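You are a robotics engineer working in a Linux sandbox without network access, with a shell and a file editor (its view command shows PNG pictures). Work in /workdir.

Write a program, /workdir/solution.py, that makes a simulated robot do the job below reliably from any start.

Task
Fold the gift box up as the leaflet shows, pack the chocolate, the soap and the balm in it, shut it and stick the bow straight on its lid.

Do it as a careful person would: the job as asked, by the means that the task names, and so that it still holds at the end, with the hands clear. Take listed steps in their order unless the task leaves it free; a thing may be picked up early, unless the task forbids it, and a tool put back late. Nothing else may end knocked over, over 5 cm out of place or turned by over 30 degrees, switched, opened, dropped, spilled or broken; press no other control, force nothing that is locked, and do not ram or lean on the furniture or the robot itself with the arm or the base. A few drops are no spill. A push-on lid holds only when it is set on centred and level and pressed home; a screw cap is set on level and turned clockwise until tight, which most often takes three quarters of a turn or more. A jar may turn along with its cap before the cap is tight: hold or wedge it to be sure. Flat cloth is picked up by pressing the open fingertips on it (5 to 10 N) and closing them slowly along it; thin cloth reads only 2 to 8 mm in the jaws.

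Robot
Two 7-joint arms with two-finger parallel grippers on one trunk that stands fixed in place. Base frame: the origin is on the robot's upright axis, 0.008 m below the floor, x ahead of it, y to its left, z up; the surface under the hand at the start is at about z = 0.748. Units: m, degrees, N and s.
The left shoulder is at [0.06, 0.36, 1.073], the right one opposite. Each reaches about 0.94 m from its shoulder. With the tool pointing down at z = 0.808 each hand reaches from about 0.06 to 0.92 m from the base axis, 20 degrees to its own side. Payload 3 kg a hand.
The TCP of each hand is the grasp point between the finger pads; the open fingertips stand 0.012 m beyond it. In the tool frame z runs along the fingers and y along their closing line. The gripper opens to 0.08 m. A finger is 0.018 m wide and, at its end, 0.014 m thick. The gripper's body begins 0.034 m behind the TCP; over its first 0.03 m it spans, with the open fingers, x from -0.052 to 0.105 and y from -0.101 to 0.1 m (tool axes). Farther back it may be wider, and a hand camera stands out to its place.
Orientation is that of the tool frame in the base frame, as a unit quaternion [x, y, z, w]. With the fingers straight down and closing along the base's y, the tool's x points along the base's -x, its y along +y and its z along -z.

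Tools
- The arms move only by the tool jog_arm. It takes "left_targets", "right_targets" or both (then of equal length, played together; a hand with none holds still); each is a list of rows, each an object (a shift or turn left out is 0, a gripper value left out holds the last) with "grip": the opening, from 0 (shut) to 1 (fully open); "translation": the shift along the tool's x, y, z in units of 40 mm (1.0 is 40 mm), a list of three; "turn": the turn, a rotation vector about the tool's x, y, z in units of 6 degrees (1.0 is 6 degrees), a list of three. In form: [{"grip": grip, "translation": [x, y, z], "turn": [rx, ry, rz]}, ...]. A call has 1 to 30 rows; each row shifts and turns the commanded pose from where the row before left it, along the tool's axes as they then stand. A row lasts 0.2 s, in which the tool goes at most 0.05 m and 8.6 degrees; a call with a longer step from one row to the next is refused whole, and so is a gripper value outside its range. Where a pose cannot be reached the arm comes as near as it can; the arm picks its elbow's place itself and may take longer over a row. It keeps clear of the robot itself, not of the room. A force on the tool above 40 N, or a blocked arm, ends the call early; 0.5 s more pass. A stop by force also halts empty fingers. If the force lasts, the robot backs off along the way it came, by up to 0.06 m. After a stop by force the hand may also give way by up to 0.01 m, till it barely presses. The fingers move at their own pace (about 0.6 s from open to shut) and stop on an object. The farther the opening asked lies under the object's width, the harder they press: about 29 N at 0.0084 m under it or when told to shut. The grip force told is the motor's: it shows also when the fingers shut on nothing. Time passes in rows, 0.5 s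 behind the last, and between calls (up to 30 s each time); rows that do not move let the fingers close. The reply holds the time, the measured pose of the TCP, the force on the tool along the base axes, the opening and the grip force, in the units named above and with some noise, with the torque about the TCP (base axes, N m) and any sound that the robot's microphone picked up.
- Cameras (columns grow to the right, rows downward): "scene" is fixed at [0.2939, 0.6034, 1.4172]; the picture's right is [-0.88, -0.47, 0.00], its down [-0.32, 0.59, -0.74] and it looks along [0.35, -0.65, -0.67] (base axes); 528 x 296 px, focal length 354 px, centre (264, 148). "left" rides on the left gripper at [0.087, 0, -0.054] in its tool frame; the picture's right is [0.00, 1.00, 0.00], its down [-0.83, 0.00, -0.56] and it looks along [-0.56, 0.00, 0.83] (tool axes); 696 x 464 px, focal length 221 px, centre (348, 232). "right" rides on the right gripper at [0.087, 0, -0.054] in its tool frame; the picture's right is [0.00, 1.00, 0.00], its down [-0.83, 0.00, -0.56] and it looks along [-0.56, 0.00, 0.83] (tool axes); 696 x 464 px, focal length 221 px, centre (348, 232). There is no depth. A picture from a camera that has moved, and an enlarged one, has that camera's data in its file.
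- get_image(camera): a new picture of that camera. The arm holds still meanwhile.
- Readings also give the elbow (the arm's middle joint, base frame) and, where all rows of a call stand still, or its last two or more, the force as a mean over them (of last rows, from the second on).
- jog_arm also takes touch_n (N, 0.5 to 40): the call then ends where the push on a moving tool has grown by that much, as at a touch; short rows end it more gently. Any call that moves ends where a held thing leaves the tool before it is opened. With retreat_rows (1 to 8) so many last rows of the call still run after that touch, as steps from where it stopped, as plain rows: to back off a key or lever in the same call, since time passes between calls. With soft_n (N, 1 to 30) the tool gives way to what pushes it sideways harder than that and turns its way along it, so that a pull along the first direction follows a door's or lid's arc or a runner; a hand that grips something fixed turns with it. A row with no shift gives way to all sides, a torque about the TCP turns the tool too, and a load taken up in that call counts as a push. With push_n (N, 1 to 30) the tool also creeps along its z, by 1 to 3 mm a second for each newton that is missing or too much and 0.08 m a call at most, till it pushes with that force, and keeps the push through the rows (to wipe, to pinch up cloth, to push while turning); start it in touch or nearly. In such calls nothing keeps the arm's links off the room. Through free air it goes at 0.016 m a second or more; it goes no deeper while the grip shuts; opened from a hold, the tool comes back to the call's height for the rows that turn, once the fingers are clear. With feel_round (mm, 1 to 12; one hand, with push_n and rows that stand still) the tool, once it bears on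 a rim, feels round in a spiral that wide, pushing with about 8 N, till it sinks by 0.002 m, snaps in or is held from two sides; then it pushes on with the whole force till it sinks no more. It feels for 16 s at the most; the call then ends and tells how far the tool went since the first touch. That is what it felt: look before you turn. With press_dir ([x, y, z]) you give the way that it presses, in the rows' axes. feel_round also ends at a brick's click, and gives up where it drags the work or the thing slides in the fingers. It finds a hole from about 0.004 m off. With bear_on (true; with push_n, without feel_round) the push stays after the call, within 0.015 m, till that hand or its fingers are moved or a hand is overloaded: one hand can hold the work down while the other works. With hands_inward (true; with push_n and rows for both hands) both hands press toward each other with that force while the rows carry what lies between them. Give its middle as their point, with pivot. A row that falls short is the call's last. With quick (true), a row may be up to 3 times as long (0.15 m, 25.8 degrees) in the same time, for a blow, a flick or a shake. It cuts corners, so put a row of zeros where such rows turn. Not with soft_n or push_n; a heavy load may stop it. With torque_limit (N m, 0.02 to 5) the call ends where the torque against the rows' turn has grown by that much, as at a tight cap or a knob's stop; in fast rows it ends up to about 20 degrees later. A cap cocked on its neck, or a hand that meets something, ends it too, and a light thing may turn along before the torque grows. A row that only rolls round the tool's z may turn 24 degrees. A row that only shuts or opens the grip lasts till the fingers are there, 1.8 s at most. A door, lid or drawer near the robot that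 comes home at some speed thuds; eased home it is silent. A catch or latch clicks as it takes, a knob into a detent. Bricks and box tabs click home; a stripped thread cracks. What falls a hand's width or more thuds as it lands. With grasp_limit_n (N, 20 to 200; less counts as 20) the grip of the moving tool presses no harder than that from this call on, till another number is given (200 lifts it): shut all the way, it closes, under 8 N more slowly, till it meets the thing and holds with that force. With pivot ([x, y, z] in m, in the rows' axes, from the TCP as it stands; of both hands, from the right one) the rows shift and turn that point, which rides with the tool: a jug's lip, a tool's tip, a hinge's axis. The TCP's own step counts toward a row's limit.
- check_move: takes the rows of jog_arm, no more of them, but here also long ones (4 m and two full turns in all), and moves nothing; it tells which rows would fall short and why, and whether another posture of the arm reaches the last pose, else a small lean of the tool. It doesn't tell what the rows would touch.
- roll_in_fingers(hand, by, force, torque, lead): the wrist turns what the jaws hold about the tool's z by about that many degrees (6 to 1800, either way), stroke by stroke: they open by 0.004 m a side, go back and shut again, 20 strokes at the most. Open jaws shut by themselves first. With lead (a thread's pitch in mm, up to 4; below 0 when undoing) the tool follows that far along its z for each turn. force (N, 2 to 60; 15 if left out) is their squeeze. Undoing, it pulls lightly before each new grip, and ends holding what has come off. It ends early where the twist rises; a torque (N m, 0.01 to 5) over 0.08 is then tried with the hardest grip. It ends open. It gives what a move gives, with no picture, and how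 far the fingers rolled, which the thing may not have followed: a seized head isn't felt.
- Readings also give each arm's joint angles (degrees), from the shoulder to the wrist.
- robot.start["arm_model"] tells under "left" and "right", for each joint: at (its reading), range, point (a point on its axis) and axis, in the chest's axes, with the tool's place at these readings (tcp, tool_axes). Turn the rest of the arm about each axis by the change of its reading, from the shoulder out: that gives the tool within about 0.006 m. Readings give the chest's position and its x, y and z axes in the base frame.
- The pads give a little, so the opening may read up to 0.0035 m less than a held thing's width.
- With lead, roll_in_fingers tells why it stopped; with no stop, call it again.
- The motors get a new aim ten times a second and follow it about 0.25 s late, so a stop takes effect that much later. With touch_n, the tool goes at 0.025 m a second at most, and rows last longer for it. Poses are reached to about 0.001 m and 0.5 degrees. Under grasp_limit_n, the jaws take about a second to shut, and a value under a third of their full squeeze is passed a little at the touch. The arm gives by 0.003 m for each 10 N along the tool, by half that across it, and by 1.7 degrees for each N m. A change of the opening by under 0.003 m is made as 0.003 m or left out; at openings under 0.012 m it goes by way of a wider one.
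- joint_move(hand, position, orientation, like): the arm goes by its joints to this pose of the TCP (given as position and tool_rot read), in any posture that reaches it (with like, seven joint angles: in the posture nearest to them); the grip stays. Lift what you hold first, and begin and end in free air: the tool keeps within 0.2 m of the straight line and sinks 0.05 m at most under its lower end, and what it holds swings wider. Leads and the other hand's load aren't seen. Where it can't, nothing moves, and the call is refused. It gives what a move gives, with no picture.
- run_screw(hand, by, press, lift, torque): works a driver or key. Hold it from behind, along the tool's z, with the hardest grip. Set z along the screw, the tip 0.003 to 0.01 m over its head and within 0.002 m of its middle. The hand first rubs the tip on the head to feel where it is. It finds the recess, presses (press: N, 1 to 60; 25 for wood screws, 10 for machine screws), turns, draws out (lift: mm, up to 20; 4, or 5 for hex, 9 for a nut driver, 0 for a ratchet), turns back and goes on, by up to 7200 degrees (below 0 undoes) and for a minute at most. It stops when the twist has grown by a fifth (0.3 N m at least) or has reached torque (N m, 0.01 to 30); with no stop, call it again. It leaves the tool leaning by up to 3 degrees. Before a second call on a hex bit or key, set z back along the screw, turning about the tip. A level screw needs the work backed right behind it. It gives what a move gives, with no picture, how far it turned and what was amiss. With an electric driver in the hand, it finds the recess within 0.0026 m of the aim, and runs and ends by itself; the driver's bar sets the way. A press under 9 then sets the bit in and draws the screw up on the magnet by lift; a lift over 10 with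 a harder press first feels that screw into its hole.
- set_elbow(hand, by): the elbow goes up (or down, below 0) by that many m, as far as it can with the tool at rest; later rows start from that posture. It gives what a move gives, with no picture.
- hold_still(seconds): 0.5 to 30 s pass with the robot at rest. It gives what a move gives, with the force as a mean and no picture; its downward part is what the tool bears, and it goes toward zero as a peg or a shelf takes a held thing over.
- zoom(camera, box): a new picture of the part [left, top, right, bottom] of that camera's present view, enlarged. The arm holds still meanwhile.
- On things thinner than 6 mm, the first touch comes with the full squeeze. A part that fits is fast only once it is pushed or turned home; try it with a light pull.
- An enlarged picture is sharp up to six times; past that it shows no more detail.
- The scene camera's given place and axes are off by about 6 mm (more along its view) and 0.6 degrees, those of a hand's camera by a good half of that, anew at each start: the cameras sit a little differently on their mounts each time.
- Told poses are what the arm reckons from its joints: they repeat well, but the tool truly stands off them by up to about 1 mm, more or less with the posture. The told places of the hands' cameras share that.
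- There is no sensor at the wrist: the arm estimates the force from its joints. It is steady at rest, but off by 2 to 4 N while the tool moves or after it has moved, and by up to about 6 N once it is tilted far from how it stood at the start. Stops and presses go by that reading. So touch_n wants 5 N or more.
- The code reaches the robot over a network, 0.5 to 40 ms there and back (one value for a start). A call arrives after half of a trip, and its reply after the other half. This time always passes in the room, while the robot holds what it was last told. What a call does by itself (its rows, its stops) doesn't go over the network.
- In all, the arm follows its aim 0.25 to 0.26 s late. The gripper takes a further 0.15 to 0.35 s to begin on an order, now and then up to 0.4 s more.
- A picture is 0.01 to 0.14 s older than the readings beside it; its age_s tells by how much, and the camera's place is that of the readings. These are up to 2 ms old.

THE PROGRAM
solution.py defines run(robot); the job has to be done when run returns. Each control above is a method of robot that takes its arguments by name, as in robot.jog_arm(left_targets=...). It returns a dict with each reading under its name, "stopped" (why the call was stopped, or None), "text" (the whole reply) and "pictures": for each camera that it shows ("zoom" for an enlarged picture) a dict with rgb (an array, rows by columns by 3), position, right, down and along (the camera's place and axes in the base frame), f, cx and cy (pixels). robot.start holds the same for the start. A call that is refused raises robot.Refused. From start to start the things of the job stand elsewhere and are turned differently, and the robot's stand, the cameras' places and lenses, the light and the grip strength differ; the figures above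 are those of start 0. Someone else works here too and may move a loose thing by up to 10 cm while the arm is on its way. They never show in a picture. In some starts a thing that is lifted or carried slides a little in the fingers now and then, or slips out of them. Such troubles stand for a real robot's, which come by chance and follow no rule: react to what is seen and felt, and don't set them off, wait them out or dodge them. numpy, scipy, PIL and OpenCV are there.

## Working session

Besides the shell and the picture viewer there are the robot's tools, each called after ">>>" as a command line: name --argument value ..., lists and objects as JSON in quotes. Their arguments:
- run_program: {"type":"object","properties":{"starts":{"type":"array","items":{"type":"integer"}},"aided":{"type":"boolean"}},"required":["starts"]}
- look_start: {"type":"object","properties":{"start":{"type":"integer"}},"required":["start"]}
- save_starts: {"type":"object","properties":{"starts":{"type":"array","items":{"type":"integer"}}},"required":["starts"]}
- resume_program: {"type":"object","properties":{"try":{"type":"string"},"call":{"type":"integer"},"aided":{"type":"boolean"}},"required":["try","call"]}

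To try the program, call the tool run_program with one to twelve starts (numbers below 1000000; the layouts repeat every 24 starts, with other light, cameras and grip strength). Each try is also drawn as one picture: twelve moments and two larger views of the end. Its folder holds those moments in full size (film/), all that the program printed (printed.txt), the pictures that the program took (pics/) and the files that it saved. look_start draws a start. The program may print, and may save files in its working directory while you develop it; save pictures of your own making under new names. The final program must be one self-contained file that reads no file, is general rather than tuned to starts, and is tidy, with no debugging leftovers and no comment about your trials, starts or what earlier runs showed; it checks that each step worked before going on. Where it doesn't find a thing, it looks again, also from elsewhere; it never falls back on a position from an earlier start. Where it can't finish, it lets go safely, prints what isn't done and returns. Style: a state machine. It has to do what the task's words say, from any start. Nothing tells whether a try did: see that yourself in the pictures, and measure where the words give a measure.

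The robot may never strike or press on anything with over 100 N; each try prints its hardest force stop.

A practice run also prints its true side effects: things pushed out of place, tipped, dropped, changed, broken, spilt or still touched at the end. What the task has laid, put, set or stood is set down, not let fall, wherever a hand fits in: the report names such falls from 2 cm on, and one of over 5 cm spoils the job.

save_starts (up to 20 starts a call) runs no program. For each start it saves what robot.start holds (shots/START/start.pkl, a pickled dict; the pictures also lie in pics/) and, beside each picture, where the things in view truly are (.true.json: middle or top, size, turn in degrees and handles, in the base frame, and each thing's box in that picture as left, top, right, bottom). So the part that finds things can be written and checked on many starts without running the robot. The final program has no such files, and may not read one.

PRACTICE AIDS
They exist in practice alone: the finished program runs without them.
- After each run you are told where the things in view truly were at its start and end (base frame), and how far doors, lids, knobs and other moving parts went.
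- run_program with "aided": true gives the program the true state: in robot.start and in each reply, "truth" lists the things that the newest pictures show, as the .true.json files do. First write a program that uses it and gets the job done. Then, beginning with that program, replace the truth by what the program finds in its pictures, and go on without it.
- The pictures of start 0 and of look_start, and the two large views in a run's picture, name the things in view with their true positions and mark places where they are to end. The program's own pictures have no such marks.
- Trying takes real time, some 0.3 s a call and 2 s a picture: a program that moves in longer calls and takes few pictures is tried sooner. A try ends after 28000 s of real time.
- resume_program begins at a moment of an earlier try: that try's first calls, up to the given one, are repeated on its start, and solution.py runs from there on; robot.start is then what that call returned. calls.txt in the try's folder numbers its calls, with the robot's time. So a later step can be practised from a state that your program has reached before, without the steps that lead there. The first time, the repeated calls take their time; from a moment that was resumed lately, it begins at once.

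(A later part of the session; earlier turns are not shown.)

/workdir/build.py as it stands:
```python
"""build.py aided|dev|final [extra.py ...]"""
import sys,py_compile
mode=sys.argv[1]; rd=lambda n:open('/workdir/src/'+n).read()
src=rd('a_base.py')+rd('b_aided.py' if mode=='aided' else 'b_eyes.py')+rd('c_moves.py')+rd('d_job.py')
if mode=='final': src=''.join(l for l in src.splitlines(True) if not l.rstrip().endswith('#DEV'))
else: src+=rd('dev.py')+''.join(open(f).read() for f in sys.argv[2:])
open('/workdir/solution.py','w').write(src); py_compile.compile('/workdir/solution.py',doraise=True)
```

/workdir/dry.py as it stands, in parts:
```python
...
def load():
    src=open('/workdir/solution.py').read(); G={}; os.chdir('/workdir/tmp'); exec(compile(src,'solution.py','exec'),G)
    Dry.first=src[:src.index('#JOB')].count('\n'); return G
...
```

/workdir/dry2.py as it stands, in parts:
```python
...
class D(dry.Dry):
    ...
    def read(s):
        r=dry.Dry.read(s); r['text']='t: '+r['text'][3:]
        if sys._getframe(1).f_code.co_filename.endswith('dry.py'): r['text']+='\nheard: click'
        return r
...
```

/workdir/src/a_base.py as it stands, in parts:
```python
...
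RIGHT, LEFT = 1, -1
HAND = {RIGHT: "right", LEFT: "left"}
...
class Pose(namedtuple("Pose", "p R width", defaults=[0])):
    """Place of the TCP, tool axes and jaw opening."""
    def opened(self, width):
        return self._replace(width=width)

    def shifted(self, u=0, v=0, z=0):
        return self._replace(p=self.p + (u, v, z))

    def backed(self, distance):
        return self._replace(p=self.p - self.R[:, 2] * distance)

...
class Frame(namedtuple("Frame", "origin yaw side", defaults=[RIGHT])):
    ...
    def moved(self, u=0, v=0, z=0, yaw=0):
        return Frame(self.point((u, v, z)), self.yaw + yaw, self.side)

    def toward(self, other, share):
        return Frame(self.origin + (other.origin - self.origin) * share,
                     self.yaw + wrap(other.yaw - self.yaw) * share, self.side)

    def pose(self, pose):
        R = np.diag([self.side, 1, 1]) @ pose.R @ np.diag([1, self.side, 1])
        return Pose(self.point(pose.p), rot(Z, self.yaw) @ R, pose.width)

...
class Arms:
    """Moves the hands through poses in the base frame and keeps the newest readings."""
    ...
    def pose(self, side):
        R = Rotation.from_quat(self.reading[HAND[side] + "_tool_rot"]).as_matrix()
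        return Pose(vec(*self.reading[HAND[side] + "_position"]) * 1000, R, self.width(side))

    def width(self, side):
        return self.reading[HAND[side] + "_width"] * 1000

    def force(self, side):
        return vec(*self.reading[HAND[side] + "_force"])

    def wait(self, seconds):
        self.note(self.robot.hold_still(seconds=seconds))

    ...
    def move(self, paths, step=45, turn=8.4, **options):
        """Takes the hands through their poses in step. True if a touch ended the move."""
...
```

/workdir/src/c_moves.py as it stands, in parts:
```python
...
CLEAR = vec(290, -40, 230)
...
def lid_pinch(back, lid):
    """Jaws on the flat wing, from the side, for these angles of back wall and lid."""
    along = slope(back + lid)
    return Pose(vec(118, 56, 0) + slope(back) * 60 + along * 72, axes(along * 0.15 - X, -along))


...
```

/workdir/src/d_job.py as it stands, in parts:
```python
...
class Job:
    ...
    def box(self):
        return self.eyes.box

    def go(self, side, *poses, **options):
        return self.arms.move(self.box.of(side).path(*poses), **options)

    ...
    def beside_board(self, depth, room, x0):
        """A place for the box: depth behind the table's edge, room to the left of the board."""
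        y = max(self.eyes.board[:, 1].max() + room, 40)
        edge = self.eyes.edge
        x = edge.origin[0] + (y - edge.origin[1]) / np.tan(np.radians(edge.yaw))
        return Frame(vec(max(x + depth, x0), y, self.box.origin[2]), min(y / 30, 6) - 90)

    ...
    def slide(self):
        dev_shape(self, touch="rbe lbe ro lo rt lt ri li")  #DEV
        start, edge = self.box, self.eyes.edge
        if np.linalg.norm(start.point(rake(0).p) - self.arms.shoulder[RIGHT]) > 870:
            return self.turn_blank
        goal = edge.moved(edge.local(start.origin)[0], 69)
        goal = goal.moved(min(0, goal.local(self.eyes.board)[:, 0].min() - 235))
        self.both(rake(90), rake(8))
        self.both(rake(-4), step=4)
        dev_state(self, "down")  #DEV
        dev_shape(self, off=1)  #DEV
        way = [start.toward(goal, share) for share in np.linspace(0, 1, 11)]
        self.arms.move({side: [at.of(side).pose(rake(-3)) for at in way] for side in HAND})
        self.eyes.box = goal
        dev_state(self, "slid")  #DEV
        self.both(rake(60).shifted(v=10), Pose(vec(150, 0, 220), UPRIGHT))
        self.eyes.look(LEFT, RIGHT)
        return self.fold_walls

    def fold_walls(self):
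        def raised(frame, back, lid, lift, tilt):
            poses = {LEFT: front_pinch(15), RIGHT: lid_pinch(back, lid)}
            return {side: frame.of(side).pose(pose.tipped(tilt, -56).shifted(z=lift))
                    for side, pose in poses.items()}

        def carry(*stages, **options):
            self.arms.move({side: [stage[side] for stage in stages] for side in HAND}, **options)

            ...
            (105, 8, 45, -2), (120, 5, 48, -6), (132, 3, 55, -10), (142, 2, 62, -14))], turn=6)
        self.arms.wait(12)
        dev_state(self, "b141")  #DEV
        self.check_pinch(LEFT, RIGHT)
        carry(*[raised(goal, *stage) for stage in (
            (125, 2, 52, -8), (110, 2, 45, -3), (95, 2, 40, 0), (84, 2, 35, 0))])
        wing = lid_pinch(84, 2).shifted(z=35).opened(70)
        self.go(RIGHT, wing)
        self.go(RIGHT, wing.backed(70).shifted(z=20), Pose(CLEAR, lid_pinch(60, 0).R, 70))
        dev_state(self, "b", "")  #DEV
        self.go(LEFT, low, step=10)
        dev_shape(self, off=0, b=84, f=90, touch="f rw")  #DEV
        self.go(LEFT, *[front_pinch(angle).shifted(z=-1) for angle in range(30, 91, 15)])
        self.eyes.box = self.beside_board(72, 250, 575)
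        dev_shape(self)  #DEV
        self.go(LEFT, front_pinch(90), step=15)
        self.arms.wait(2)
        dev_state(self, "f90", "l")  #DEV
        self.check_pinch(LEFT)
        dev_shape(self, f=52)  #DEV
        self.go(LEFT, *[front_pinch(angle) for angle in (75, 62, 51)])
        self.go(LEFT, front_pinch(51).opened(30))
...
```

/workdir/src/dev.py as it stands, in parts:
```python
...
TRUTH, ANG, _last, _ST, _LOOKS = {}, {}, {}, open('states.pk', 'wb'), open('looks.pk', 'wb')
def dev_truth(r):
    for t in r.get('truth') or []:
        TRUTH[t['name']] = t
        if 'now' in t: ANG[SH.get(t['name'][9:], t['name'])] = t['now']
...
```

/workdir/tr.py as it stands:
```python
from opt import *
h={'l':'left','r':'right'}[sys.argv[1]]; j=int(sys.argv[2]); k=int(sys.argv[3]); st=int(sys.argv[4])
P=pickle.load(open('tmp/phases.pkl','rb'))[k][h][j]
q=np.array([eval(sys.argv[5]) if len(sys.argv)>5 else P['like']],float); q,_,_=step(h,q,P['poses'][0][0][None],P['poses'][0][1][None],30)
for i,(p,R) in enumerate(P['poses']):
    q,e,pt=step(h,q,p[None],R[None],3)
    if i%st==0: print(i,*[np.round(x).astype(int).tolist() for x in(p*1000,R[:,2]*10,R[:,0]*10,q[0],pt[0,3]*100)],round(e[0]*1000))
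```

```bash
cd /workdir && python3 - <<'E'
p='src/d_job.py'; s=open(p).read()
s=s.replace('''        self.go(RIGHT, wing.backed(70).shifted(z=20), Pose(CLEAR, lid_pinch(60, 0).R, 70))
''','''        place = self.beside_board(72, 250, 575)
        self.arms.move({RIGHT: [goal.pose(wing.backed(70).shifted(z=20)),
                                place.pose(Pose(CLEAR + X * 50, lid_pinch(60, 0).R, 70))]})
''')
s=s.replace("self.eyes.box = self.beside_board(72, 250, 575)","self.eyes.box = place")
s=s.replace('''        self.eyes.box = goal
        carry(raised(goal.moved(v=-20), 15''','''        halfway, self.eyes.box = self.box.toward(goal, 0.5), goal
        carry(raised(halfway, 15''')
open(p,'w').write(s)
E
python3 dry2.py 2 7 10 18 19 | grep -v wings; python3 build.py aided
```

```text
105 fold_walls lJ5:6(s7 x1)
106 fold_walls lJ5:6(s7 x1)
110 fold_walls lJ5:8(s7 x1)
120 fold_walls rJ2:6(s7 x2) rJ7:3(s10 x2)
126 fold_walls rJ2:8(s7 x1)
134 fold_walls lJ5:7(s7 x1)
t 392
```

>>> run_program --starts '[2,7,18,19]' --aided true

```text
start 2: the program ran to its end; ended at 144 s after 79 calls; force stops 1, the hardest at 40 N; side effects: gift box front is still touched; gift box right side is still touched; gift box right inner is still touched; picture: runs/055_start2/film.png
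truly, at the start (base frame, m): gift box middle [0.564, 0.259, 0.732], turned -102.0 degrees; chocolate middle [0.559, -0.088, 0.747], turned -95.0 degrees; gift box inside top [0.568, 0.258, 0.733], turned -102.0 degrees; soap middle [0.551, -0.001, 0.748], turned -95.0 degrees; balm middle [0.646, -0.009, 0.747], turned -95.0 degrees; bow middle [0.715, -0.088, 0.75], turned -95.0 degrees; gift box front wall middle [0.48, 0.277, 0.732], turned to 0.0 degrees (shut 90.0, open 0.0); gift box left front ear middle [0.504, 0.382, 0.732], turned to -0.0 degrees (shut 90.0, open 0.0); gift box left outer wall middle [0.588, 0.372, 0.732], turned to -0.0 degrees (shut 90.0, open 0.0); gift box left wall top middle [0.595, 0.404, 0.732], turned to 0.0 degrees (shut 90.0, open 0.0); gift box right front ear middle [0.459, 0.171, 0.732], turned to -0.0 degrees (shut 90.0, open 0.0); gift box left inner wall middle [0.602, 0.435, 0.732], turned to 0.0 degrees (shut 90.0, open 0.0); gift box back wall middle [0.648, 0.24, 0.732], turned to -0.0 degrees (shut 90.0, open 0.0); gift box left back ear middle [0.669, 0.347, 0.732], turned to 0.0 degrees (shut 90.0, open 0.0); gift box right outer wall middle [0.539, 0.145, 0.732], turned to -0.0 degrees (shut 90.0, open 0.0); gift box right wall top middle [0.533, 0.114, 0.732], turned to 0.0 degrees (shut 90.0, open 0.0)
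truly, at the end (base frame, m): gift box middle [0.576, 0.297, 0.732], turned -83.0 degrees; chocolate middle [0.559, -0.088, 0.747], turned -95.0 degrees; gift box inside top [0.58, 0.298, 0.733], turned -83.0 degrees; soap middle [0.549, 0.016, 0.748], turned -95.0 degrees; balm middle [0.646, -0.009, 0.747], turned -95.0 degrees; bow middle [0.715, -0.088, 0.75], turned -95.0 degrees; gift box right inner wall middle [0.586, 0.224, 0.767], turned to 122.9 degrees (shut 90.0, open 0.0); gift box right outer wall middle [0.587, 0.212, 0.762], turned to 90.2 degrees (shut 90.0, open 0.0); gift box right wall top middle [0.587, 0.214, 0.793], turned to 40.6 degrees (shut 90.0, open 0.0); gift box right front ear middle [0.555, 0.211, 0.76], turned to 89.7 degrees (shut 90.0, open 0.0); gift box right back ear middle [0.626, 0.22, 0.765], turned to 89.7 degrees (shut 90.0, open 0.0); gift box left front ear middle [0.507, 0.398, 0.76], turned to -0.0 degrees (shut 90.0, open 0.0); gift box front wall middle [0.52, 0.29, 0.761], turned to 88.9 degrees (shut 90.0, open 0.0); gift box left outer wall middle [0.562, 0.412, 0.732], turned to 0.6 degrees (shut 90.0, open 0.0); gift box back wall middle [0.64, 0.305, 0.761], turned to 75.4 degrees (shut 90.0, open 0.0); gift box left wall top middle [0.558, 0.445, 0.732], turned to -0.0 degrees (shut 90.0, open 0.0)
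truly, parts that move: gift box front wall turns from 90 (shut) to 0 (open) degrees: 0 at the start, -3.9 to 90.3 on the way, 88.9 at the end; gift box left front ear turns from 90 (shut) to 0 (open) degrees: -0 at the start, -0 to -0 on the way, -0 at the end; gift box left outer wall turns from 90 (shut) to 0 (open) degrees: -0 at the start, -0.8 to 0.7 on the way, 0.6 at the end; gift box left wall top turns from 90 (shut) to 0 (open) degrees: 0 at the start, -0.1 to 0 on the way, -0 at the end; gift box right front ear turns from 90 (shut) to 0 (open) degrees: -0 at the start, -0 to 135.5 on the way, 89.7 at the end; gift box left inner wall turns from 90 (shut) to 0 (open) degrees: 0 at the start, -0.1 to 0 on the way, -0.1 at the end; gift box back wall turns from 90 (shut) to 0 (open) degrees: -0 at the start, -0.7 to 140.3 on the way, 75.4 at the end; gift box left back ear turns from 90 (shut) to 0 (open) degrees: 0 at the start, -1.2 to 0 on the way, -1.2 at the end
lock_side stopped in row 1 (right hand): the force on the tool passed its limit at 40 N (the readings are from after the stop); the commanded pose is now the me

start 7: the program ran to its end; ended at 148 s after 84 calls; force stops 0; side effects: gift box front is still touched; picture: runs/055_start7/film.png
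truly, at the start (base frame, m): gift box middle [0.611, 0.29, 0.739], turned -119.0 degrees; chocolate middle [0.579, -0.146, 0.754], turned -94.0 degrees; gift box inside top [0.615, 0.288, 0.74], turned -119.0 degrees; soap middle [0.57, -0.059, 0.755], turned -94.0 degrees; balm middle [0.665, -0.065, 0.754], turned -94.0 degrees; bow middle [0.735, -0.143, 0.757], turned -94.0 degrees; gift box front wall middle [0.537, 0.332, 0.739], turned to 0.0 degrees (shut 90.0, open 0.0); gift box right front ear middle [0.485, 0.237, 0.739], turned to -0.0 degrees (shut 90.0, open 0.0); gift box left front ear middle [0.591, 0.425, 0.739], turned to -0.0 degrees (shut 90.0, open 0.0); gift box right outer wall middle [0.554, 0.189, 0.739], turned to -0.0 degrees (shut 90.0, open 0.0); gift box right wall top middle [0.538, 0.161, 0.739], turned to 0.0 degrees (shut 90.0, open 0.0); gift box left outer wall middle [0.668, 0.391, 0.739], turned to -0.0 degrees (shut 90.0, open 0.0); gift box back wall middle [0.686, 0.247, 0.739], turned to -0.0 degrees (shut 90.0, open 0.0); gift box right inner wall middle [0.523, 0.133, 0.739], turned to 0.0 degrees (shut 90.0, open 0.0); gift board middle [0.652, -0.107, 0.742], turned -94.0 degrees; gift box left wall top middle [0.684, 0.419, 0.739], turned to 0.0 degrees (shut 90.0, open 0.0)
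truly, at the end (base frame, m): gift box middle [0.577, 0.236, 0.739], turned -84.0 degrees; chocolate middle [0.579, -0.146, 0.754], turned -94.0 degrees; gift box inside top [0.581, 0.236, 0.74], turned -84.0 degrees; soap middle [0.568, -0.041, 0.755], turned -94.0 degrees; balm middle [0.665, -0.065, 0.754], turned -94.0 degrees; bow middle [0.735, -0.143, 0.757], turned -94.0 degrees; gift box left front ear middle [0.51, 0.338, 0.767], turned to 0.0 degrees (shut 90.0, open 0.0); gift box front wall middle [0.521, 0.23, 0.768], turned to 89.2 degrees (shut 90.0, open 0.0); gift box left outer wall middle [0.566, 0.351, 0.739], turned to 0.7 degrees (shut 90.0, open 0.0); gift box left wall top middle [0.562, 0.383, 0.739], turned to 0.0 degrees (shut 90.0, open 0.0); gift box left back ear middle [0.627, 0.349, 0.767], turned to -1.1 degrees (shut 90.0, open 0.0); gift box back wall middle [0.638, 0.242, 0.768], turned to 80.4 degrees (shut 90.0, open 0.0); gift box left inner wall middle [0.559, 0.415, 0.74], turned to -0.0 degrees (shut 90.0, open 0.0); gift box right wall top middle [0.59, 0.111, 0.787], turned to 29.9 degrees (shut 90.0, open 0.0); gift box right inner wall middle [0.588, 0.136, 0.805], turned to 67.9 degrees (shut 90.0, open 0.0); gift box right front ear middle [0.554, 0.148, 0.767], turned to 86.6 degrees (shut 90.0, open 0.0)
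truly, parts that move: gift box front wall turns from 90 (shut) to 0 (open) degrees: 0 at the start, -4.1 to 90.2 on the way, 89.2 at the end; gift box right front ear turns from 90 (shut) to 0 (open) degrees: -0 at the start, -0 to 137.4 on the way, 86.6 at the end; gift box left front ear turns from 90 (shut) to 0 (open) degrees: -0 at the start, -0 to -0 on the way, 0 at the end; gift box right outer wall turns from 90 (shut) to 0 (open) degrees: -0 at the start, -1.3 to 90.5 on the way, 89.6 at the end; gift box right wall top turns from 90 (shut) to 0 (open) degrees: 0 at the start, -0.1 to 56.1 on the way, 29.9 at the end; gift box left outer wall turns from 90 (shut) to 0 (open) degrees: -0 at the start, -1.2 to 0.7 on the way, 0.7 at the end; gift box back wall turns from 90 (shut) to 0 (open) degrees: -0 at the start, -0.6 to 141.2 on the way, 80.4 at the end; gift box right inner wall turns from 90 (shut) to 0 (open) degrees: 0 at the start, -0.1 to 127.1 on the way, 67.9 at the end
lock_side the side wall's tabs did not click home

start 18: the program ran to its end; ended at 163 s after 92 calls; force stops 0; side effects: gift box front is still touched; picture: runs/055_start18/film.png
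truly, at the start (base frame, m): gift box middle [0.65, 0.252, 0.75], turned -67.0 degrees; chocolate middle [0.776, -0.073, 0.765], turned 77.0 degrees; gift box inside top [0.653, 0.253, 0.751], turned -67.0 degrees; soap middle [0.771, -0.161, 0.766], turned 77.0 degrees; balm middle [0.679, -0.14, 0.766], turned 77.0 degrees; bow middle [0.622, -0.052, 0.768], turned 77.0 degrees; gift box left front ear middle [0.529, 0.318, 0.75], turned to -0.0 degrees (shut 90.0, open 0.0); gift box front wall middle [0.571, 0.218, 0.75], turned to 0.0 degrees (shut 90.0, open 0.0); gift box left outer wall middle [0.604, 0.358, 0.75], turned to -0.0 degrees (shut 90.0, open 0.0); gift board middle [0.698, -0.1, 0.753], turned 77.0 degrees; gift box left wall top middle [0.591, 0.388, 0.75], turned to 0.0 degrees (shut 90.0, open 0.0); gift box left inner wall middle [0.578, 0.417, 0.75], turned to 0.0 degrees (shut 90.0, open 0.0); gift box left back ear middle [0.684, 0.384, 0.75], turned to 0.0 degrees (shut 90.0, open 0.0); gift box back wall middle [0.729, 0.286, 0.75], turned to -0.0 degrees (shut 90.0, open 0.0); gift box right front ear middle [0.615, 0.119, 0.75], turned to -0.0 degrees (shut 90.0, open 0.0); gift box right outer wall middle [0.696, 0.145, 0.75], turned to -0.0 degrees (shut 90.0, open 0.0)
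truly, at the end (base frame, m): gift box middle [0.579, 0.266, 0.75], turned -84.0 degrees; chocolate middle [0.776, -0.073, 0.765], turned 77.0 degrees; gift box inside top [0.583, 0.267, 0.751], turned -84.0 degrees; soap middle [0.771, -0.161, 0.766], turned 77.0 degrees; balm middle [0.679, -0.14, 0.766], turned 77.0 degrees; bow middle [0.622, -0.052, 0.768], turned 77.0 degrees; gift box left front ear middle [0.511, 0.367, 0.779], turned to -0.0 degrees (shut 90.0, open 0.0); gift box front wall middle [0.523, 0.26, 0.78], turned to 89.1 degrees (shut 90.0, open 0.0); gift box left outer wall middle [0.566, 0.381, 0.751], turned to 0.6 degrees (shut 90.0, open 0.0); gift box left wall top middle [0.562, 0.414, 0.751], turned to 0.1 degrees (shut 90.0, open 0.0); gift box left back ear middle [0.627, 0.38, 0.778], turned to -1.1 degrees (shut 90.0, open 0.0); gift box back wall middle [0.639, 0.273, 0.78], turned to 81.2 degrees (shut 90.0, open 0.0); gift box left inner wall middle [0.559, 0.445, 0.751], turned to 0.1 degrees (shut 90.0, open 0.0); gift box right wall top middle [0.593, 0.142, 0.798], turned to 30.6 degrees (shut 90.0, open 0.0); gift box right front ear middle [0.557, 0.178, 0.779], turned to 86.6 degrees (shut 90.0, open 0.0); gift box right inner wall middle [0.59, 0.167, 0.816], turned to 69.5 degrees (shut 90.0, open 0.0)
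truly, parts that move: gift box left front ear turns from 90 (shut) to 0 (open) degrees: -0 at the start, -0 to -0 on the way, -0 at the end; gift box front wall turns from 90 (shut) to 0 (open) degrees: 0 at the start, -4 to 90.1 on the way, 89.1 at the end; gift box left outer wall turns from 90 (shut) to 0 (open) degrees: -0 at the start, -1 to 0.6 on the way, 0.6 at the end; gift box left wall top turns from 90 (shut) to 0 (open) degrees: 0 at the start, 0 to 0.1 on the way, 0.1 at the end; gift box left inner wall turns from 90 (shut) to 0 (open) degrees: 0 at the start, 0 to 0.1 on the way, 0.1 at the end; gift box left back ear turns from 90 (shut) to 0 (open) degrees: 0 at the start, -1.1 to 0 on the way, -1.1 at the end; gift box back wall turns from 90 (shut) to 0 (open) degrees: -0 at the start, -0.7 to 141.3 on the way, 81.2 at the end; gift box right front ear turns from 90 (shut) to 0 (open) degrees: -0 at the start, -0 to 136.8 on the way, 86.6 at the end
lock_side the side wall's tabs did not click home

start 19: the program ran to its end; ended at 8 s after 12 calls; force stops 1, the hardest at 40 N; side effects: gift box left back ear is still touched; picture: runs/055_start19/film.png
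truly, at the start (base frame, m): gift box middle [0.6, 0.074, 0.739], turned -84.0 degrees; chocolate middle [0.636, -0.328, 0.754], turned -71.0 degrees; gift box inside top [0.604, 0.075, 0.74], turned -84.0 degrees; soap middle [0.594, -0.251, 0.755], turned -71.0 degrees; balm middle [0.684, -0.221, 0.754], turned -71.0 degrees; bow middle [0.779, -0.266, 0.757], turned -71.0 degrees; gift box front wall middle [0.515, 0.065, 0.739], turned to 0.0 degrees (shut 90.0, open 0.0); gift box left front ear middle [0.505, 0.173, 0.739], turned to -0.0 degrees (shut 90.0, open 0.0); gift box left outer wall middle [0.588, 0.19, 0.739], turned to -0.0 degrees (shut 90.0, open 0.0); gift box left wall top middle [0.584, 0.222, 0.739], turned to 0.0 degrees (shut 90.0, open 0.0); gift box back wall middle [0.686, 0.083, 0.739], turned to -0.0 degrees (shut 90.0, open 0.0); gift box right front ear middle [0.528, -0.042, 0.739], turned to -0.0 degrees (shut 90.0, open 0.0); gift box left inner wall middle [0.581, 0.254, 0.739], turned to 0.0 degrees (shut 90.0, open 0.0); gift box left back ear middle [0.673, 0.191, 0.739], turned to 0.0 degrees (shut 90.0, open 0.0); gift box right outer wall middle [0.612, -0.041, 0.739], turned to -0.0 degrees (shut 90.0, open 0.0); gift box right wall top middle [0.616, -0.073, 0.739], turned to 0.0 degrees (shut 90.0, open 0.0)
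truly, at the end (base frame, m): gift box middle [0.599, 0.081, 0.739], turned -84.0 degrees; chocolate middle [0.636, -0.328, 0.754], turned -71.0 degrees; gift box inside top [0.603, 0.081, 0.74], turned -84.0 degrees; soap middle [0.594, -0.251, 0.755], turned -71.0 degrees; balm middle [0.684, -0.221, 0.754], turned -71.0 degrees; bow middle [0.779, -0.266, 0.757], turned -71.0 degrees; gift box left back ear middle [0.672, 0.197, 0.739], turned to -0.0 degrees (shut 90.0, open 0.0); gift box right back ear middle [0.695, -0.018, 0.739], turned to 0.0 degrees (shut 90.0, open 0.0); gift box right wall top middle [0.615, -0.067, 0.739], turned to 0.0 degrees (shut 90.0, open 0.0); gift box left wall top middle [0.584, 0.228, 0.739], turned to 0.0 degrees (shut 90.0, open 0.0); gift box right inner wall middle [0.618, -0.098, 0.739], turned to 0.0 degrees (shut 90.0, open 0.0); gift box left outer wall middle [0.587, 0.196, 0.739], turned to 0.0 degrees (shut 90.0, open 0.0); gift box right outer wall middle [0.612, -0.035, 0.739], turned to -0.0 degrees (shut 90.0, open 0.0); gift box left inner wall middle [0.58, 0.26, 0.739], turned to 0.0 degrees (shut 90.0, open 0.0); gift box left lid wing middle [0.76, 0.198, 0.739], turned to 0.0 degrees (shut 90.0, open 0.0); gift box right lid wing middle [0.781, -0.001, 0.739], turned to 0.0 degrees (shut 90.0, open 0.0)
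truly, parts that move: gift box front wall turns from 90 (shut) to 0 (open) degrees: 0 at the start, 0 to 0 on the way, 0 at the end; gift box left front ear turns from 90 (shut) to 0 (open) degrees: -0 at the start, -0 to -0 on the way, -0 at the end; gift box left outer wall turns from 90 (shut) to 0 (open) degrees: -0 at the start, -0 to -0 on the way, 0 at the end; gift box left wall top turns from 90 (shut) to 0 (open) degrees: 0 at the start, 0 to 0 on the way, 0 at the end; gift box back wall turns from 90 (shut) to 0 (open) degrees: -0 at the start, -0 to -0 on the way, -0 at the end; gift box right front ear turns from 90 (shut) to 0 (open) degrees: -0 at the start, -0 to -0 on the way, -0 at the end; gift box left inner wall turns from 90 (shut) to 0 (open) degrees: 0 at the start, 0 to 0 on the way, 0 at the end; gift box left back ear turns from 90 (shut) to 0 (open) degrees: 0 at the start, 0 to 0 on the way, -0 at the end
slide stopped in row 3 (right hand): the force on the tool passed its limit at 40 N (the readings are from after the stop); the commanded pose is now the me
```

```bash
cd /workdir; cat runs/055_start2/log.txt; cat runs/055_start19/log.txt;  sed -n '1,12p;/hold_front/,$p' runs/055_start18/log.txt
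```

```text
survey 0.0
  look 0,0,0 0
  look 0,0,0 0
  look 0,0,0 0
slide 4.5
  down 7.7  | 0,0,0 y0 L[150,68,13]F[0,-2,6]w0.0 R[149,68,12]F[1,-1,6]w0.0
  slid 10.4  | 1,6,0 y0 L[149,68,13]F[2,2,3]w0.0 R[149,68,12]F[3,2,3]w0.0
  look 1,5,0 0
fold_walls 12.9
  low 28.5 f=14 | -1,1,0 y0 L[-62,-103,13]F[0,0,1]w1.8
  wing 36.7 f=-3 | -1,-2,190 y0 t19 R[118,174,128]F[1,-1,0]w1.8
  b141 55.6 b=140 f=15 lid=4 rbe=-3 | 0,-1,48 y-1 t14 L[-62,-99,86]F[2,-1,0]w1.8 R[117,-30,137]F[0,3,0]w1.8
  b 60.7 b=74 f=1 lid=1 rbe=-1 | -1,0,18 y-1 t15
  f90 68.8 f=90 | -1,0,0 y0 L[-62,-56,50]F[0,-1,6]w1.8
  f 73.1 f=49 | -2,0,0 y1
hold_front 73.1
  look -2,0,0 1
  pinch 86.9  | 0,1,0 y0 L[60,-87,36]F[2,-1,-1]w1.8
fold_ears 88.6
  look -1,1,0 0
  fe 98.2 f=90 rfe=136 | 0,0,0 y0 R[81,-29,44]F[2,1,-1]w0.0
  be 108.9 b=85 rbe=127 rfe=79 | -1,-1,0 y1 R[83,28,42]F[2,0,-1]w0.0
  ears 110.7 rbe=72 | -1,-1,0 y0
raise_side 110.7
  look -1,-1,0 0
  scoop 116.2 b=73 f=88 ri=10 ro=17 rt=10 | 0,4,0 y1
  raised 122.6 b=70 rbe=89 rfe=85 ri=1 ro=88 rt=1 | 1,3,0 y0
  look 1,3,0 0
  back 128.4 b=81 rbe=75 | 0,-1,0 y0
lock_side 128.4
  105 134.8 b=73 rbe=95 rfe=90 ri=59 ro=90 rt=44 | -1,-1,0 y1 R[72,0,61]F[2,0,4]w37.7
  shut 140.4 rbe=90 ri=120 rt=30 | 1,-1,0 y0 R[77,0,47]F[-10,0,14]w19.8
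   ! 144.0 stopped in row 1 (right hand): the force on the tool passed its limit at 40 N (the reading
SETBACK stopped in row 1 (right hand): the force on the tool passed its limit at 40 N (the readings are from after the stop); the commanded pose is now the measured one
  look 2,-2,0 0
  last 144.0 b=75 ri=123 rt=41 | 0,0,0 y0 L[59,-56,48]F[0,0,0]w1.8 R[77,2,29]F[2,1,2]w17.9
survey 0.0
  look 0,0,0 0
  look 0,0,0 0
  look 0,0,0 0
slide 4.6
   ! 7.8 stopped in row 3 (right hand): the force on the tool passed its limit at 40 N (the reading
SETBACK stopped in row 3 (right hand): the force on the tool passed its limit at 40 N (the readings are from after the stop); the commanded pose is now the measured one
  look -7,0,0 0
  last 7.8  | 0,0,0 y0 L[142,68,15]F[1,-1,1]w0.0 R[156,67,13]F[0,-1,1]w9.1
survey 0.0
  look 0,0,0 0
  look 0,0,0 0
  look 0,0,0 0
slide 4.6
turn_blank 4.6
  turned 13.8  | 0,3,0 y1 L[-148,78,73]F[-1,-1,2]w0.0 R[427,-53,241]F[0,0,0]w80.1
  look 0,3,0 1
slide 15.9
  down 19.7  | 0,0,0 y0 L[150,68,13]F[-2,-3,10]w0.0 R[150,67,13]F[2,-2,6]w0.0
  slid 22.5  | -1,7,0 y-1 L[150,71,13]F[-2,5,8]w0.0 R[149,68,13]F[2,4,5]w0.0
  look -1,6,0 -1
hold_front 81.4
  look 0,2,0 0
  pinch 95.0 lid=1 | 1,0,1 y0 t1 L[60,-87,36]F[-3,0,2]w1.9
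fold_ears 96.8
  look 1,2,0 0
  fe 107.9 f=90 rfe=137 | 0,-1,0 y0 R[81,-29,44]F[1,1,-2]w0.0
  be 118.6 b=86 rbe=129 rfe=80 | -1,-1,0 y0 R[83,28,42]F[0,1,-2]w0.0
  ears 120.4 rbe=74 | -1,-1,0 y0
raise_side 120.4
  look 0,-1,0 0
  scoop 125.1 b=74 ri=9 ro=18 rt=9 | -1,2,0 y1
  raised 131.5 b=71 rbe=89 rfe=86 ri=1 ro=88 rt=1 | -1,1,0 y0
  look -1,1,0 0
  back 138.8 b=82 rbe=77 | 0,-1,0 y0
lock_side 138.8
  105 145.3 b=77 rbe=97 rfe=90 ri=44 ro=90 rt=57 | 0,0,0 y0 R[73,1,62]F[1,1,1]w38.2
   ! 150.5 stopped in row 1 (right hand): the held thing left the tool; the commanded pose is now the
  shut 153.6 b=78 rbe=90 ri=127 rt=51 | -1,0,0 y0 R[83,1,39]F[2,-3,7]w6.3
  z22 157.1 b=80 ri=119 rt=49 | 0,0,0 y0 R[80,1,29]F[-4,0,10]w15.5
  z19 157.8 ri=116 rt=52 | 0,0,0 y0 R[80,1,29]F[-2,-2,15]w15.0
  z16 159.6 ri=110 rt=59 | 0,0,0 y0 R[80,1,29]F[0,-5,20]w14.6
  z13 160.3 ri=108 rt=61 | 0,0,0 y0 R[80,1,28]F[2,-7,25]w15.0
  done 162.9 rfe=87 ri=70 rt=31 | -1,0,0 y0
  look -1,0,0 0
SETBACK the side wall's tabs did not click home
  look 0,0,0 0
  last 162.9  | 0,0,0 y0 L[61,-57,47]F[0,-1,2]w1.9 R[201,-30,171]F[0,0,0]w39.9
```

```bash
cd /workdir && cat > st2.py <<'E'
import pickle,glob
def recs(run,what='states'):
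    f=open(glob.glob(f'/workdir/runs/{run}/{what}.pk')[0],'rb'); L=[]
    while 1:
        try: L.append(pickle.load(f))
        except EOFError: return L
E
python3 - <<'E'
from st2 import *
for r in recs('055_start19'): print(r['t'],r['right_position'],r['right_width'],r['left_width'],r['right_force'],[t['centre'] for t in r['truth'] if t['name']=='gift box'])
print(r['text'][-600:])
E
cut -c1-150 runs/055_start19/calls.txt; sed -n '/ears 1/,/105/p' runs/055_start7/log.txt
```

```text
2.0 [0.5396, -0.1355, 0.9792] 0.08 0.08 [-0.1, -2.0, -0.8] [[0.6, 0.074, 0.739]]
4.6 [0.5399, -0.1358, 0.9795] 0.08 0.08 [-0.6, -0.4, 0.4] [[0.6, 0.074, 0.739]]
6.7 [0.6823, -0.0672, 0.761] 0.0 0.0 [0.0, 0.0, 0.8] [[0.6, 0.074, 0.739]]
7.8 [0.6817, -0.067, 0.7524] 0.0091 0.0 [-0.6, 0.2, 1.0] [[0.599, 0.081, 0.739]]
, -0.11, -0.07]
right_width: 0.0091
right_grasp_force: 0.2
right_joint angles: [15.8, 48.6, 8.7, 100.7, -32.7, 19.4, 44.7]
right_elbow: [0.3369, -0.2688, 1.221]
left joints allow a turn about the tool's z of: [280.0, -140.0]
right joints allow a turn about the tool's z of: [130.0, -270.0]
chest position: [0.0003, -0.0001, 1.0729]
chest axes: [[1.0, 0.0, -0.0001], [0.0, 1.0, 0.0], [0.0001, 0.0, 1.0]]
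stops so far: 1, the hardest at 40 N
stopped in row 3 (right hand): the force on the tool passed its limit at 40 N (the readings are from after the stop); the commanded pose is now the measured one
1 0.1 s get_image
2 0.1 s get_image
3 2.0 s jog_arm
4 2.0 s get_image
5 2.0 s get_image
6 4.6 s jog_arm
7 4.6 s get_image
8 4.6 s get_image
9 6.7 s jog_arm
10 7.8 s jog_arm
11 7.8 s get_image
12 7.9 s get_image
  ears 109.4 rbe=74 | 0,0,0 y0
raise_side 109.4
  look 0,0,0 0
  scoop 114.9 b=74 ri=9 ro=18 rt=10 | -1,3,0 y1
  raised 121.3 b=71 rbe=89 rfe=85 ri=1 ro=88 rt=1 | -1,2,0 y0
  look -1,2,0 0
  back 127.9 b=82 rbe=77 | 1,-1,0 y0
lock_side 127.9
  105 135.0 b=77 rbe=97 rfe=90 ri=45 ro=90 rt=56 | 0,-1,0 y0 R[73,1,62]F[3,1,4]w38.0
```

```bash
cd /workdir
cat > tmp/x.py <<'E'
def run(robot):
    a=Arms(robot); dev_truth(robot.start)
    for i in range(4):
        a.wait(0.5); print(a.reading['t'],TRUTH['gift box']['centre'],a.width(RIGHT))
    for i in range(3):
        a.move({s:[a.aim[s].shifted(z=-4).opened(0)] for s in HAND}); print(a.reading['t'],TRUTH['gift box']['centre'],a.width(RIGHT),a.force(RIGHT))
E
python3 build.py aided tmp/x.py
```

```text
(no output)
```

>>> resume_program --try "055_start19" --call 9 --aided true

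```text
start 19: the program ran to its end; ended at 13 s after 7 calls; force stops 0; side effects: none; picture: runs/056_start19/film.png
truly, at the start (base frame, m): gift box middle [0.6, 0.074, 0.739], turned -84.0 degrees; chocolate middle [0.636, -0.328, 0.754], turned -71.0 degrees; gift box inside top [0.604, 0.075, 0.74], turned -84.0 degrees; soap middle [0.594, -0.251, 0.755], turned -71.0 degrees; balm middle [0.684, -0.221, 0.754], turned -71.0 degrees; bow middle [0.779, -0.266, 0.757], turned -71.0 degrees; gift box front wall middle [0.515, 0.065, 0.739], turned to 0.0 degrees (shut 90.0, open 0.0); gift box left front ear middle [0.505, 0.173, 0.739], turned to -0.0 degrees (shut 90.0, open 0.0); gift box left outer wall middle [0.588, 0.19, 0.739], turned to -0.0 degrees (shut 90.0, open 0.0); gift box left wall top middle [0.584, 0.222, 0.739], turned to 0.0 degrees (shut 90.0, open 0.0); gift box back wall middle [0.686, 0.083, 0.739], turned to -0.0 degrees (shut 90.0, open 0.0); gift box right front ear middle [0.528, -0.042, 0.739], turned to -0.0 degrees (shut 90.0, open 0.0); gift box left inner wall middle [0.581, 0.254, 0.739], turned to 0.0 degrees (shut 90.0, open 0.0); gift box left back ear middle [0.673, 0.191, 0.739], turned to 0.0 degrees (shut 90.0, open 0.0); gift box right outer wall middle [0.612, -0.041, 0.739], turned to -0.0 degrees (shut 90.0, open 0.0); gift box right wall top middle [0.616, -0.073, 0.739], turned to 0.0 degrees (shut 90.0, open 0.0)
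truly, at the end (base frame, m): gift box middle [0.6, 0.074, 0.739], turned -84.0 degrees; chocolate middle [0.636, -0.328, 0.754], turned -71.0 degrees; gift box inside top [0.604, 0.075, 0.74], turned -84.0 degrees; soap middle [0.594, -0.251, 0.755], turned -71.0 degrees; balm middle [0.684, -0.221, 0.754], turned -71.0 degrees; bow middle [0.779, -0.266, 0.757], turned -71.0 degrees; gift box left back ear middle [0.673, 0.191, 0.739], turned to 0.0 degrees (shut 90.0, open 0.0); gift box right back ear middle [0.695, -0.024, 0.739], turned to 0.0 degrees (shut 90.0, open 0.0); gift box right wall top middle [0.616, -0.073, 0.739], turned to 0.0 degrees (shut 90.0, open 0.0); gift box left wall top middle [0.584, 0.222, 0.739], turned to 0.0 degrees (shut 90.0, open 0.0); gift box right inner wall middle [0.619, -0.105, 0.739], turned to 0.0 degrees (shut 90.0, open 0.0); gift box left inner wall middle [0.581, 0.254, 0.739], turned to 0.0 degrees (shut 90.0, open 0.0); gift box right outer wall middle [0.612, -0.041, 0.739], turned to -0.0 degrees (shut 90.0, open 0.0); gift box left outer wall middle [0.588, 0.19, 0.739], turned to -0.0 degrees (shut 90.0, open 0.0); gift box left lid wing middle [0.761, 0.192, 0.739], turned to 0.0 degrees (shut 90.0, open 0.0); gift box right lid wing middle [0.782, -0.007, 0.739], turned to 0.0 degrees (shut 90.0, open 0.0)
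truly, parts that move: gift box front wall turns from 90 (shut) to 0 (open) degrees: 0 at the start, 0 to 0 on the way, 0 at the end; gift box left front ear turns from 90 (shut) to 0 (open) degrees: -0 at the start, -0 to -0 on the way, -0 at the end; gift box left outer wall turns from 90 (shut) to 0 (open) degrees: -0 at the start, -0 to -0 on the way, -0 at the end; gift box left wall top turns from 90 (shut) to 0 (open) degrees: 0 at the start, 0 to 0 on the way, 0 at the end; gift box back wall turns from 90 (shut) to 0 (open) degrees: -0 at the start, -0 to -0 on the way, -0 at the end; gift box right front ear turns from 90 (shut) to 0 (open) degrees: -0 at the start, -0 to -0 on the way, -0 at the end; gift box left inner wall turns from 90 (shut) to 0 (open) degrees: 0 at the start, 0 to 0 on the way, 0 at the end; gift box left back ear turns from 90 (shut) to 0 (open) degrees: 0 at the start, 0 to 0 on the way, 0 at the end
7.7 [0.6, 0.074, 0.739] 0.0
8.7 [0.6, 0.074, 0.739] 0.0
9.7 [0.6, 0.074, 0.739] 0.0
10.7 [0.6, 0.074, 0.739] 0.0
11.4 [0.6, 0.074, 0.739] 0.0 [ 0.8 -0.4  1.5]
12.1 [0.6, 0.074, 0.739] 0.0 [ 0.4 -0.4  1.1]
12.8 [0.6, 0.074, 0.739] 0.0 [-2.2 -2.7  9.6]
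```

```bash
cd /workdir && sed -n '/^def NIP/,$p' runs/030*/solution.py | cut -c1-260 | tail -16; cat runs/030*/log.txt | cut -c1-150; grep -n "NIP" runs/033*/solution.py runs/031*/solution.py runs/032*/solution.py| cut -c1-330 | grep -v def; cat runs/036*/log.txt runs/037*/log.txt runs/038*/log.txt | cut -c1-130
```

```text
def NIP(s,u,v,w,h=34):
    """tip edge of the inner pad (the one nearer the box middle) at u, |v|"""
    R=rot(Z,-25 if s<0 else 0)@rot(Y,58 if s<0 else 66)@frame(-Z,x=-X)
    return A(u,v*s,h)-R@A(0,-s*w/2,12),R,w
def run(robot):
    a=Arms(robot); B=Box(A(0.559,0.067,0.739),-89)
    a.go(left=B.at(*up(HOLD(90,u=-59),-4),0))
    a.go(right=[B.at(*SWEEP(-1,al),0) for al in(20,40,60,80,100,115)]+[B.at(*EAR(-1,al,30),0) for al in(128,138)]); a.take(robot.hold_still(seconds=6)); state(a,'fe',B)
    a.go(right=[B.at(*EAR(-1,al,30),0) for al in(120,100,85,75)]+[B.at(*EAR(-1,90,36,75),0),B.at(*EAR(1,0,80,24),0),B.at(*EAR(1,0,38,22),0)]); state(a,'ear1',B,'r')
    a.go(right=[B.at(*SWEEP(1,al),0) for al in(0,20,40)]+[B.at(*NIP(1,*k)) for k in((100,50,20),(93,42,28),(93,42,28),(88,36,32))]); state(a,'be',B,'r')
    for k in((76,36,26),(66,36,22),(66,39,19)):
        a.go(right=B.at(*NIP(1,*k))); state(a,'be',B,'r')
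    a.take(robot.hold_still(seconds=6))
    a.go(right=[B.at(*NIP(1,*k)) for k in((72,36,22),(80,34,24),(86,34,24),(92,34,24),(98,34,24),(140,34,24))]); state(a,'off',B,'r')
    snap(a,B,(60,0,40),0.15)
fe 77.2 b=67 f=90 rfe=136 | 0,0,0 y0 t0 L[-59.0,-56.0,43.4]F[-1,-2,1]w1.9 R[80.8,-28.1,43.8]F[2,-1,2]w0.0
ear1 80.1  | 0,0,0 y0 t0 R[133.3,94.2,41.9]F[-1,-1,-2]w0.0
be 82.0 b=92 f=92 rbe=69 rfe=80 | -1,-4,0 y-1 t0 R[104.9,56.6,40.5]F[9,6,1]w30.7
be 83.2 b=84 f=90 rbe=115 | 0,0,0 y0 t0 R[87.7,49.6,39.2]F[1,-3,-1]w25.9
be 84.4 b=90 lid=-25 rbe=139 | -1,0,0 y0 t0 R[76.9,47.8,39.5]F[4,-1,-1]w20.2
be 85.6 rbe=142 | 0,0,0 y0 t0 R[77.1,49.1,39.5]F[3,-2,0]w18.4
off 94.0 b=68 rbe=84 | 0,0,0 y0 t0 R[151.3,46.4,39.4]F[-1,-2,-1]w24.3
runs/033_start19/solution.py:206:    go([NIP(1,*k) for k in((112,42,20),(96,38,28),(88,34,32))]); state(a,'be',B,h[0]); ex(B,b=90,rbe=140)
runs/033_start19/solution.py:207:    go([NIP(1,*k) for k in((76,35,27),(66,36,22),(66,38,19))]); a.take(a.robot.hold_still(seconds=6)); state(a,'be',B,h[0],j=True); ex(B,b=84,rbe=84)
runs/033_start19/solution.py:208:    go([NIP(1,*k) for k in((72,36,24),(80,34,28),(86,34,30),(92,34,30),(98,34,30),(140,30,30))]); state(a,'off',B,'')
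runs/031_start19/solution.py:147:    a.go(left=[H(80),H(70),H(60)],right=[B.at(*NIP(1,180,34,60)),B.at(*PW(68,-27,u=180),60),B.at(*PW(68,-27),60)])
runs/032_start19/solution.py:154:    a.go(left=[H(80),H(70),H(60)],right=[B.at(*up(NIP(1,180,34,60)[:2],60),60),B.at(*PW(68,-27,1,u=180),60),B.at(*PW(68,-27,1),60)])
open 122.9 b=76 f=85 rbe=89 rfe=90 ri=114 ro=90 rt=35 | -1,6,0 y2 t0 R[73.8,7.2,44.2]F[-4,-11,6]w24.3
z31 123.6 ri=118 rt=37 | -2,6,0 y2 t0 R[73.6,10.5,38.0]F[-3,-5,13]w23.0
z28 125.1 rt=41 | -1,4,0 y2 t0 R[74.1,10.7,32.1]F[-3,-3,9]w23.0
z26 126.4 b=77 rt=38 | -1,4,0 y2 t0 R[73.6,10.4,30.5]F[-5,-3,7]w24.5
z24 127.1 ri=121 rt=34 | 0,3,0 y1 t0 R[73.1,10.4,30.6]F[-4,-5,14]w25.8
z22 128.0 ri=117 rt=38 | 0,3,0 y1 t0 R[73.3,10.4,30.4]F[-4,-6,18]w25.8
z20 128.7 rt=40 | 0,3,0 y1 t0 R[73.5,10.4,30.2]F[-3,-6,21]w25.4
z18 129.4 ri=115 | 0,3,0 y1 t0 R[73.6,10.5,30.1]F[0,-10,26]w25.1
wait 134.9 b=80 ri=113 rt=47 | -1,4,0 y2 t0 R[74.1,11.3,29.8]F[-1,-6,25]w23.5
shut 136.4 ri=121 rt=53 | -1,4,0 y2 t0 R[79.8,11.5,29.7]F[0,-7,25]w10.6
wait 141.9 b=82 ri=117 rt=63 | -2,4,0 y2 t0 R[80.7,12.0,29.1]F[2,-4,23]w6.6
off 145.3 f=89 rbe=81 rfe=86 ri=70 ro=50 rt=34 | -1,-1,0 y0 t0 R[83.4,10.7,99.1]F[0,-1,0]w60.3
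push 112.0 b=92 f=88 lid=4 rbe=88 rw=6 ro=43 | 0,0,0 y-0 t0 R[120.4,60.5,130.1]F[-1,-1,0]w0.0
back 113.3 b=83 lid=1 rbe=80 rw=2 | 0,0,0 y-0 t0 
105 121.2 b=80 rbe=97 rfe=90 ri=32 ro=90 | 0,0,0 y-0 t0 R[73.0,1.5,61.2]F[4,-2,4]w37.8
120 122.4 rbe=93 ri=52 | 0,0,0 y-0 t0 R[73.4,0.8,53.8]F[1,-2,2]w35.0
135 123.6 ri=71 | 0,0,0 y0 t0 R[74.4,1.6,47.6]F[2,0,2]w28.6
150 125.2 ri=92 | -1,0,0 y0 t0 R[76.2,0.3,39.5]F[2,-2,2]w22.4
165 126.5 rbe=90 ri=104 | -1,0,0 y0 t0 R[79.5,1.3,35.0]F[1,-1,0]w14.6
shut 128.0 ri=114 | -1,0,0 y0 t0 L[-60.3,-57.2,46.5]F[-3,0,16]w1.9 R[83.1,0.3,35.0]F[-3,-2,-1]w6.4
z28 129.2 b=82 | 0,0,0 y-0 t0 R[82.8,1.3,29.2]F[-1,-2,4]w9.1
z25 129.9  | 0,0,0 y-0 t0 R[82.5,1.5,29.0]F[0,-3,11]w9.0
z22 130.6 ri=107 | 0,0,0 y-0 t0 R[82.1,1.7,28.5]F[0,-5,15]w9.0
wait 134.1 ri=104 | 0,-1,0 y-0 t0 R[82.0,1.8,28.1]F[0,-4,14]w9.0
wait 137.6  | 0,-1,0 y-0 t0 R[82.0,1.8,28.1]F[0,-4,14]w9.0
wait 141.1  | 0,-1,0 y-0 t0 R[82.0,1.8,28.1]F[0,-4,14]w9.0
shut 142.2  | 0,-1,0 y-0 t0 R[83.1,1.9,28.2]F[3,-5,16]w6.2
off 143.5  | 0,-1,0 y-0 t0 R[83.5,0.8,29.4]F[1,0,0]w40.3
z22 146.2 b=84 f=89 rbe=90 rfe=90 ri=91 ro=90 rt=88 | 0,-1,0 y-0 t0 R[82.8,1.4,27.3]F[1,-2,11]w20.3 heard: click, click
z19 148.4 b=87 | 0,-1,0 y-0 t0 R[81.8,1.5,27.1]F[2,-2,16]w20.3
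z16 150.6  | 0,-1,0 y0 t0 R[81.7,1.5,27.1]F[3,-6,22]w20.3
z13 152.8  | 0,-1,0 y0 t0 R[81.6,1.6,27.1]F[5,-8,29]w20.3
z11 155.0 rt=90 | 0,0,0 y0 t0 R[81.5,1.8,27.0]F[6,-10,34]w20.3
off 156.2  | 0,-1,0 y0 t0 R[83.5,0.0,31.9]F[2,-1,-1]w40.3
off 157.9  | 0,-1,0 y-0 t0 R[148.8,-30.6,130.5]F[-1,0,0]w80.0
off 161.4  | 0,-1,0 y-0 t0 
```

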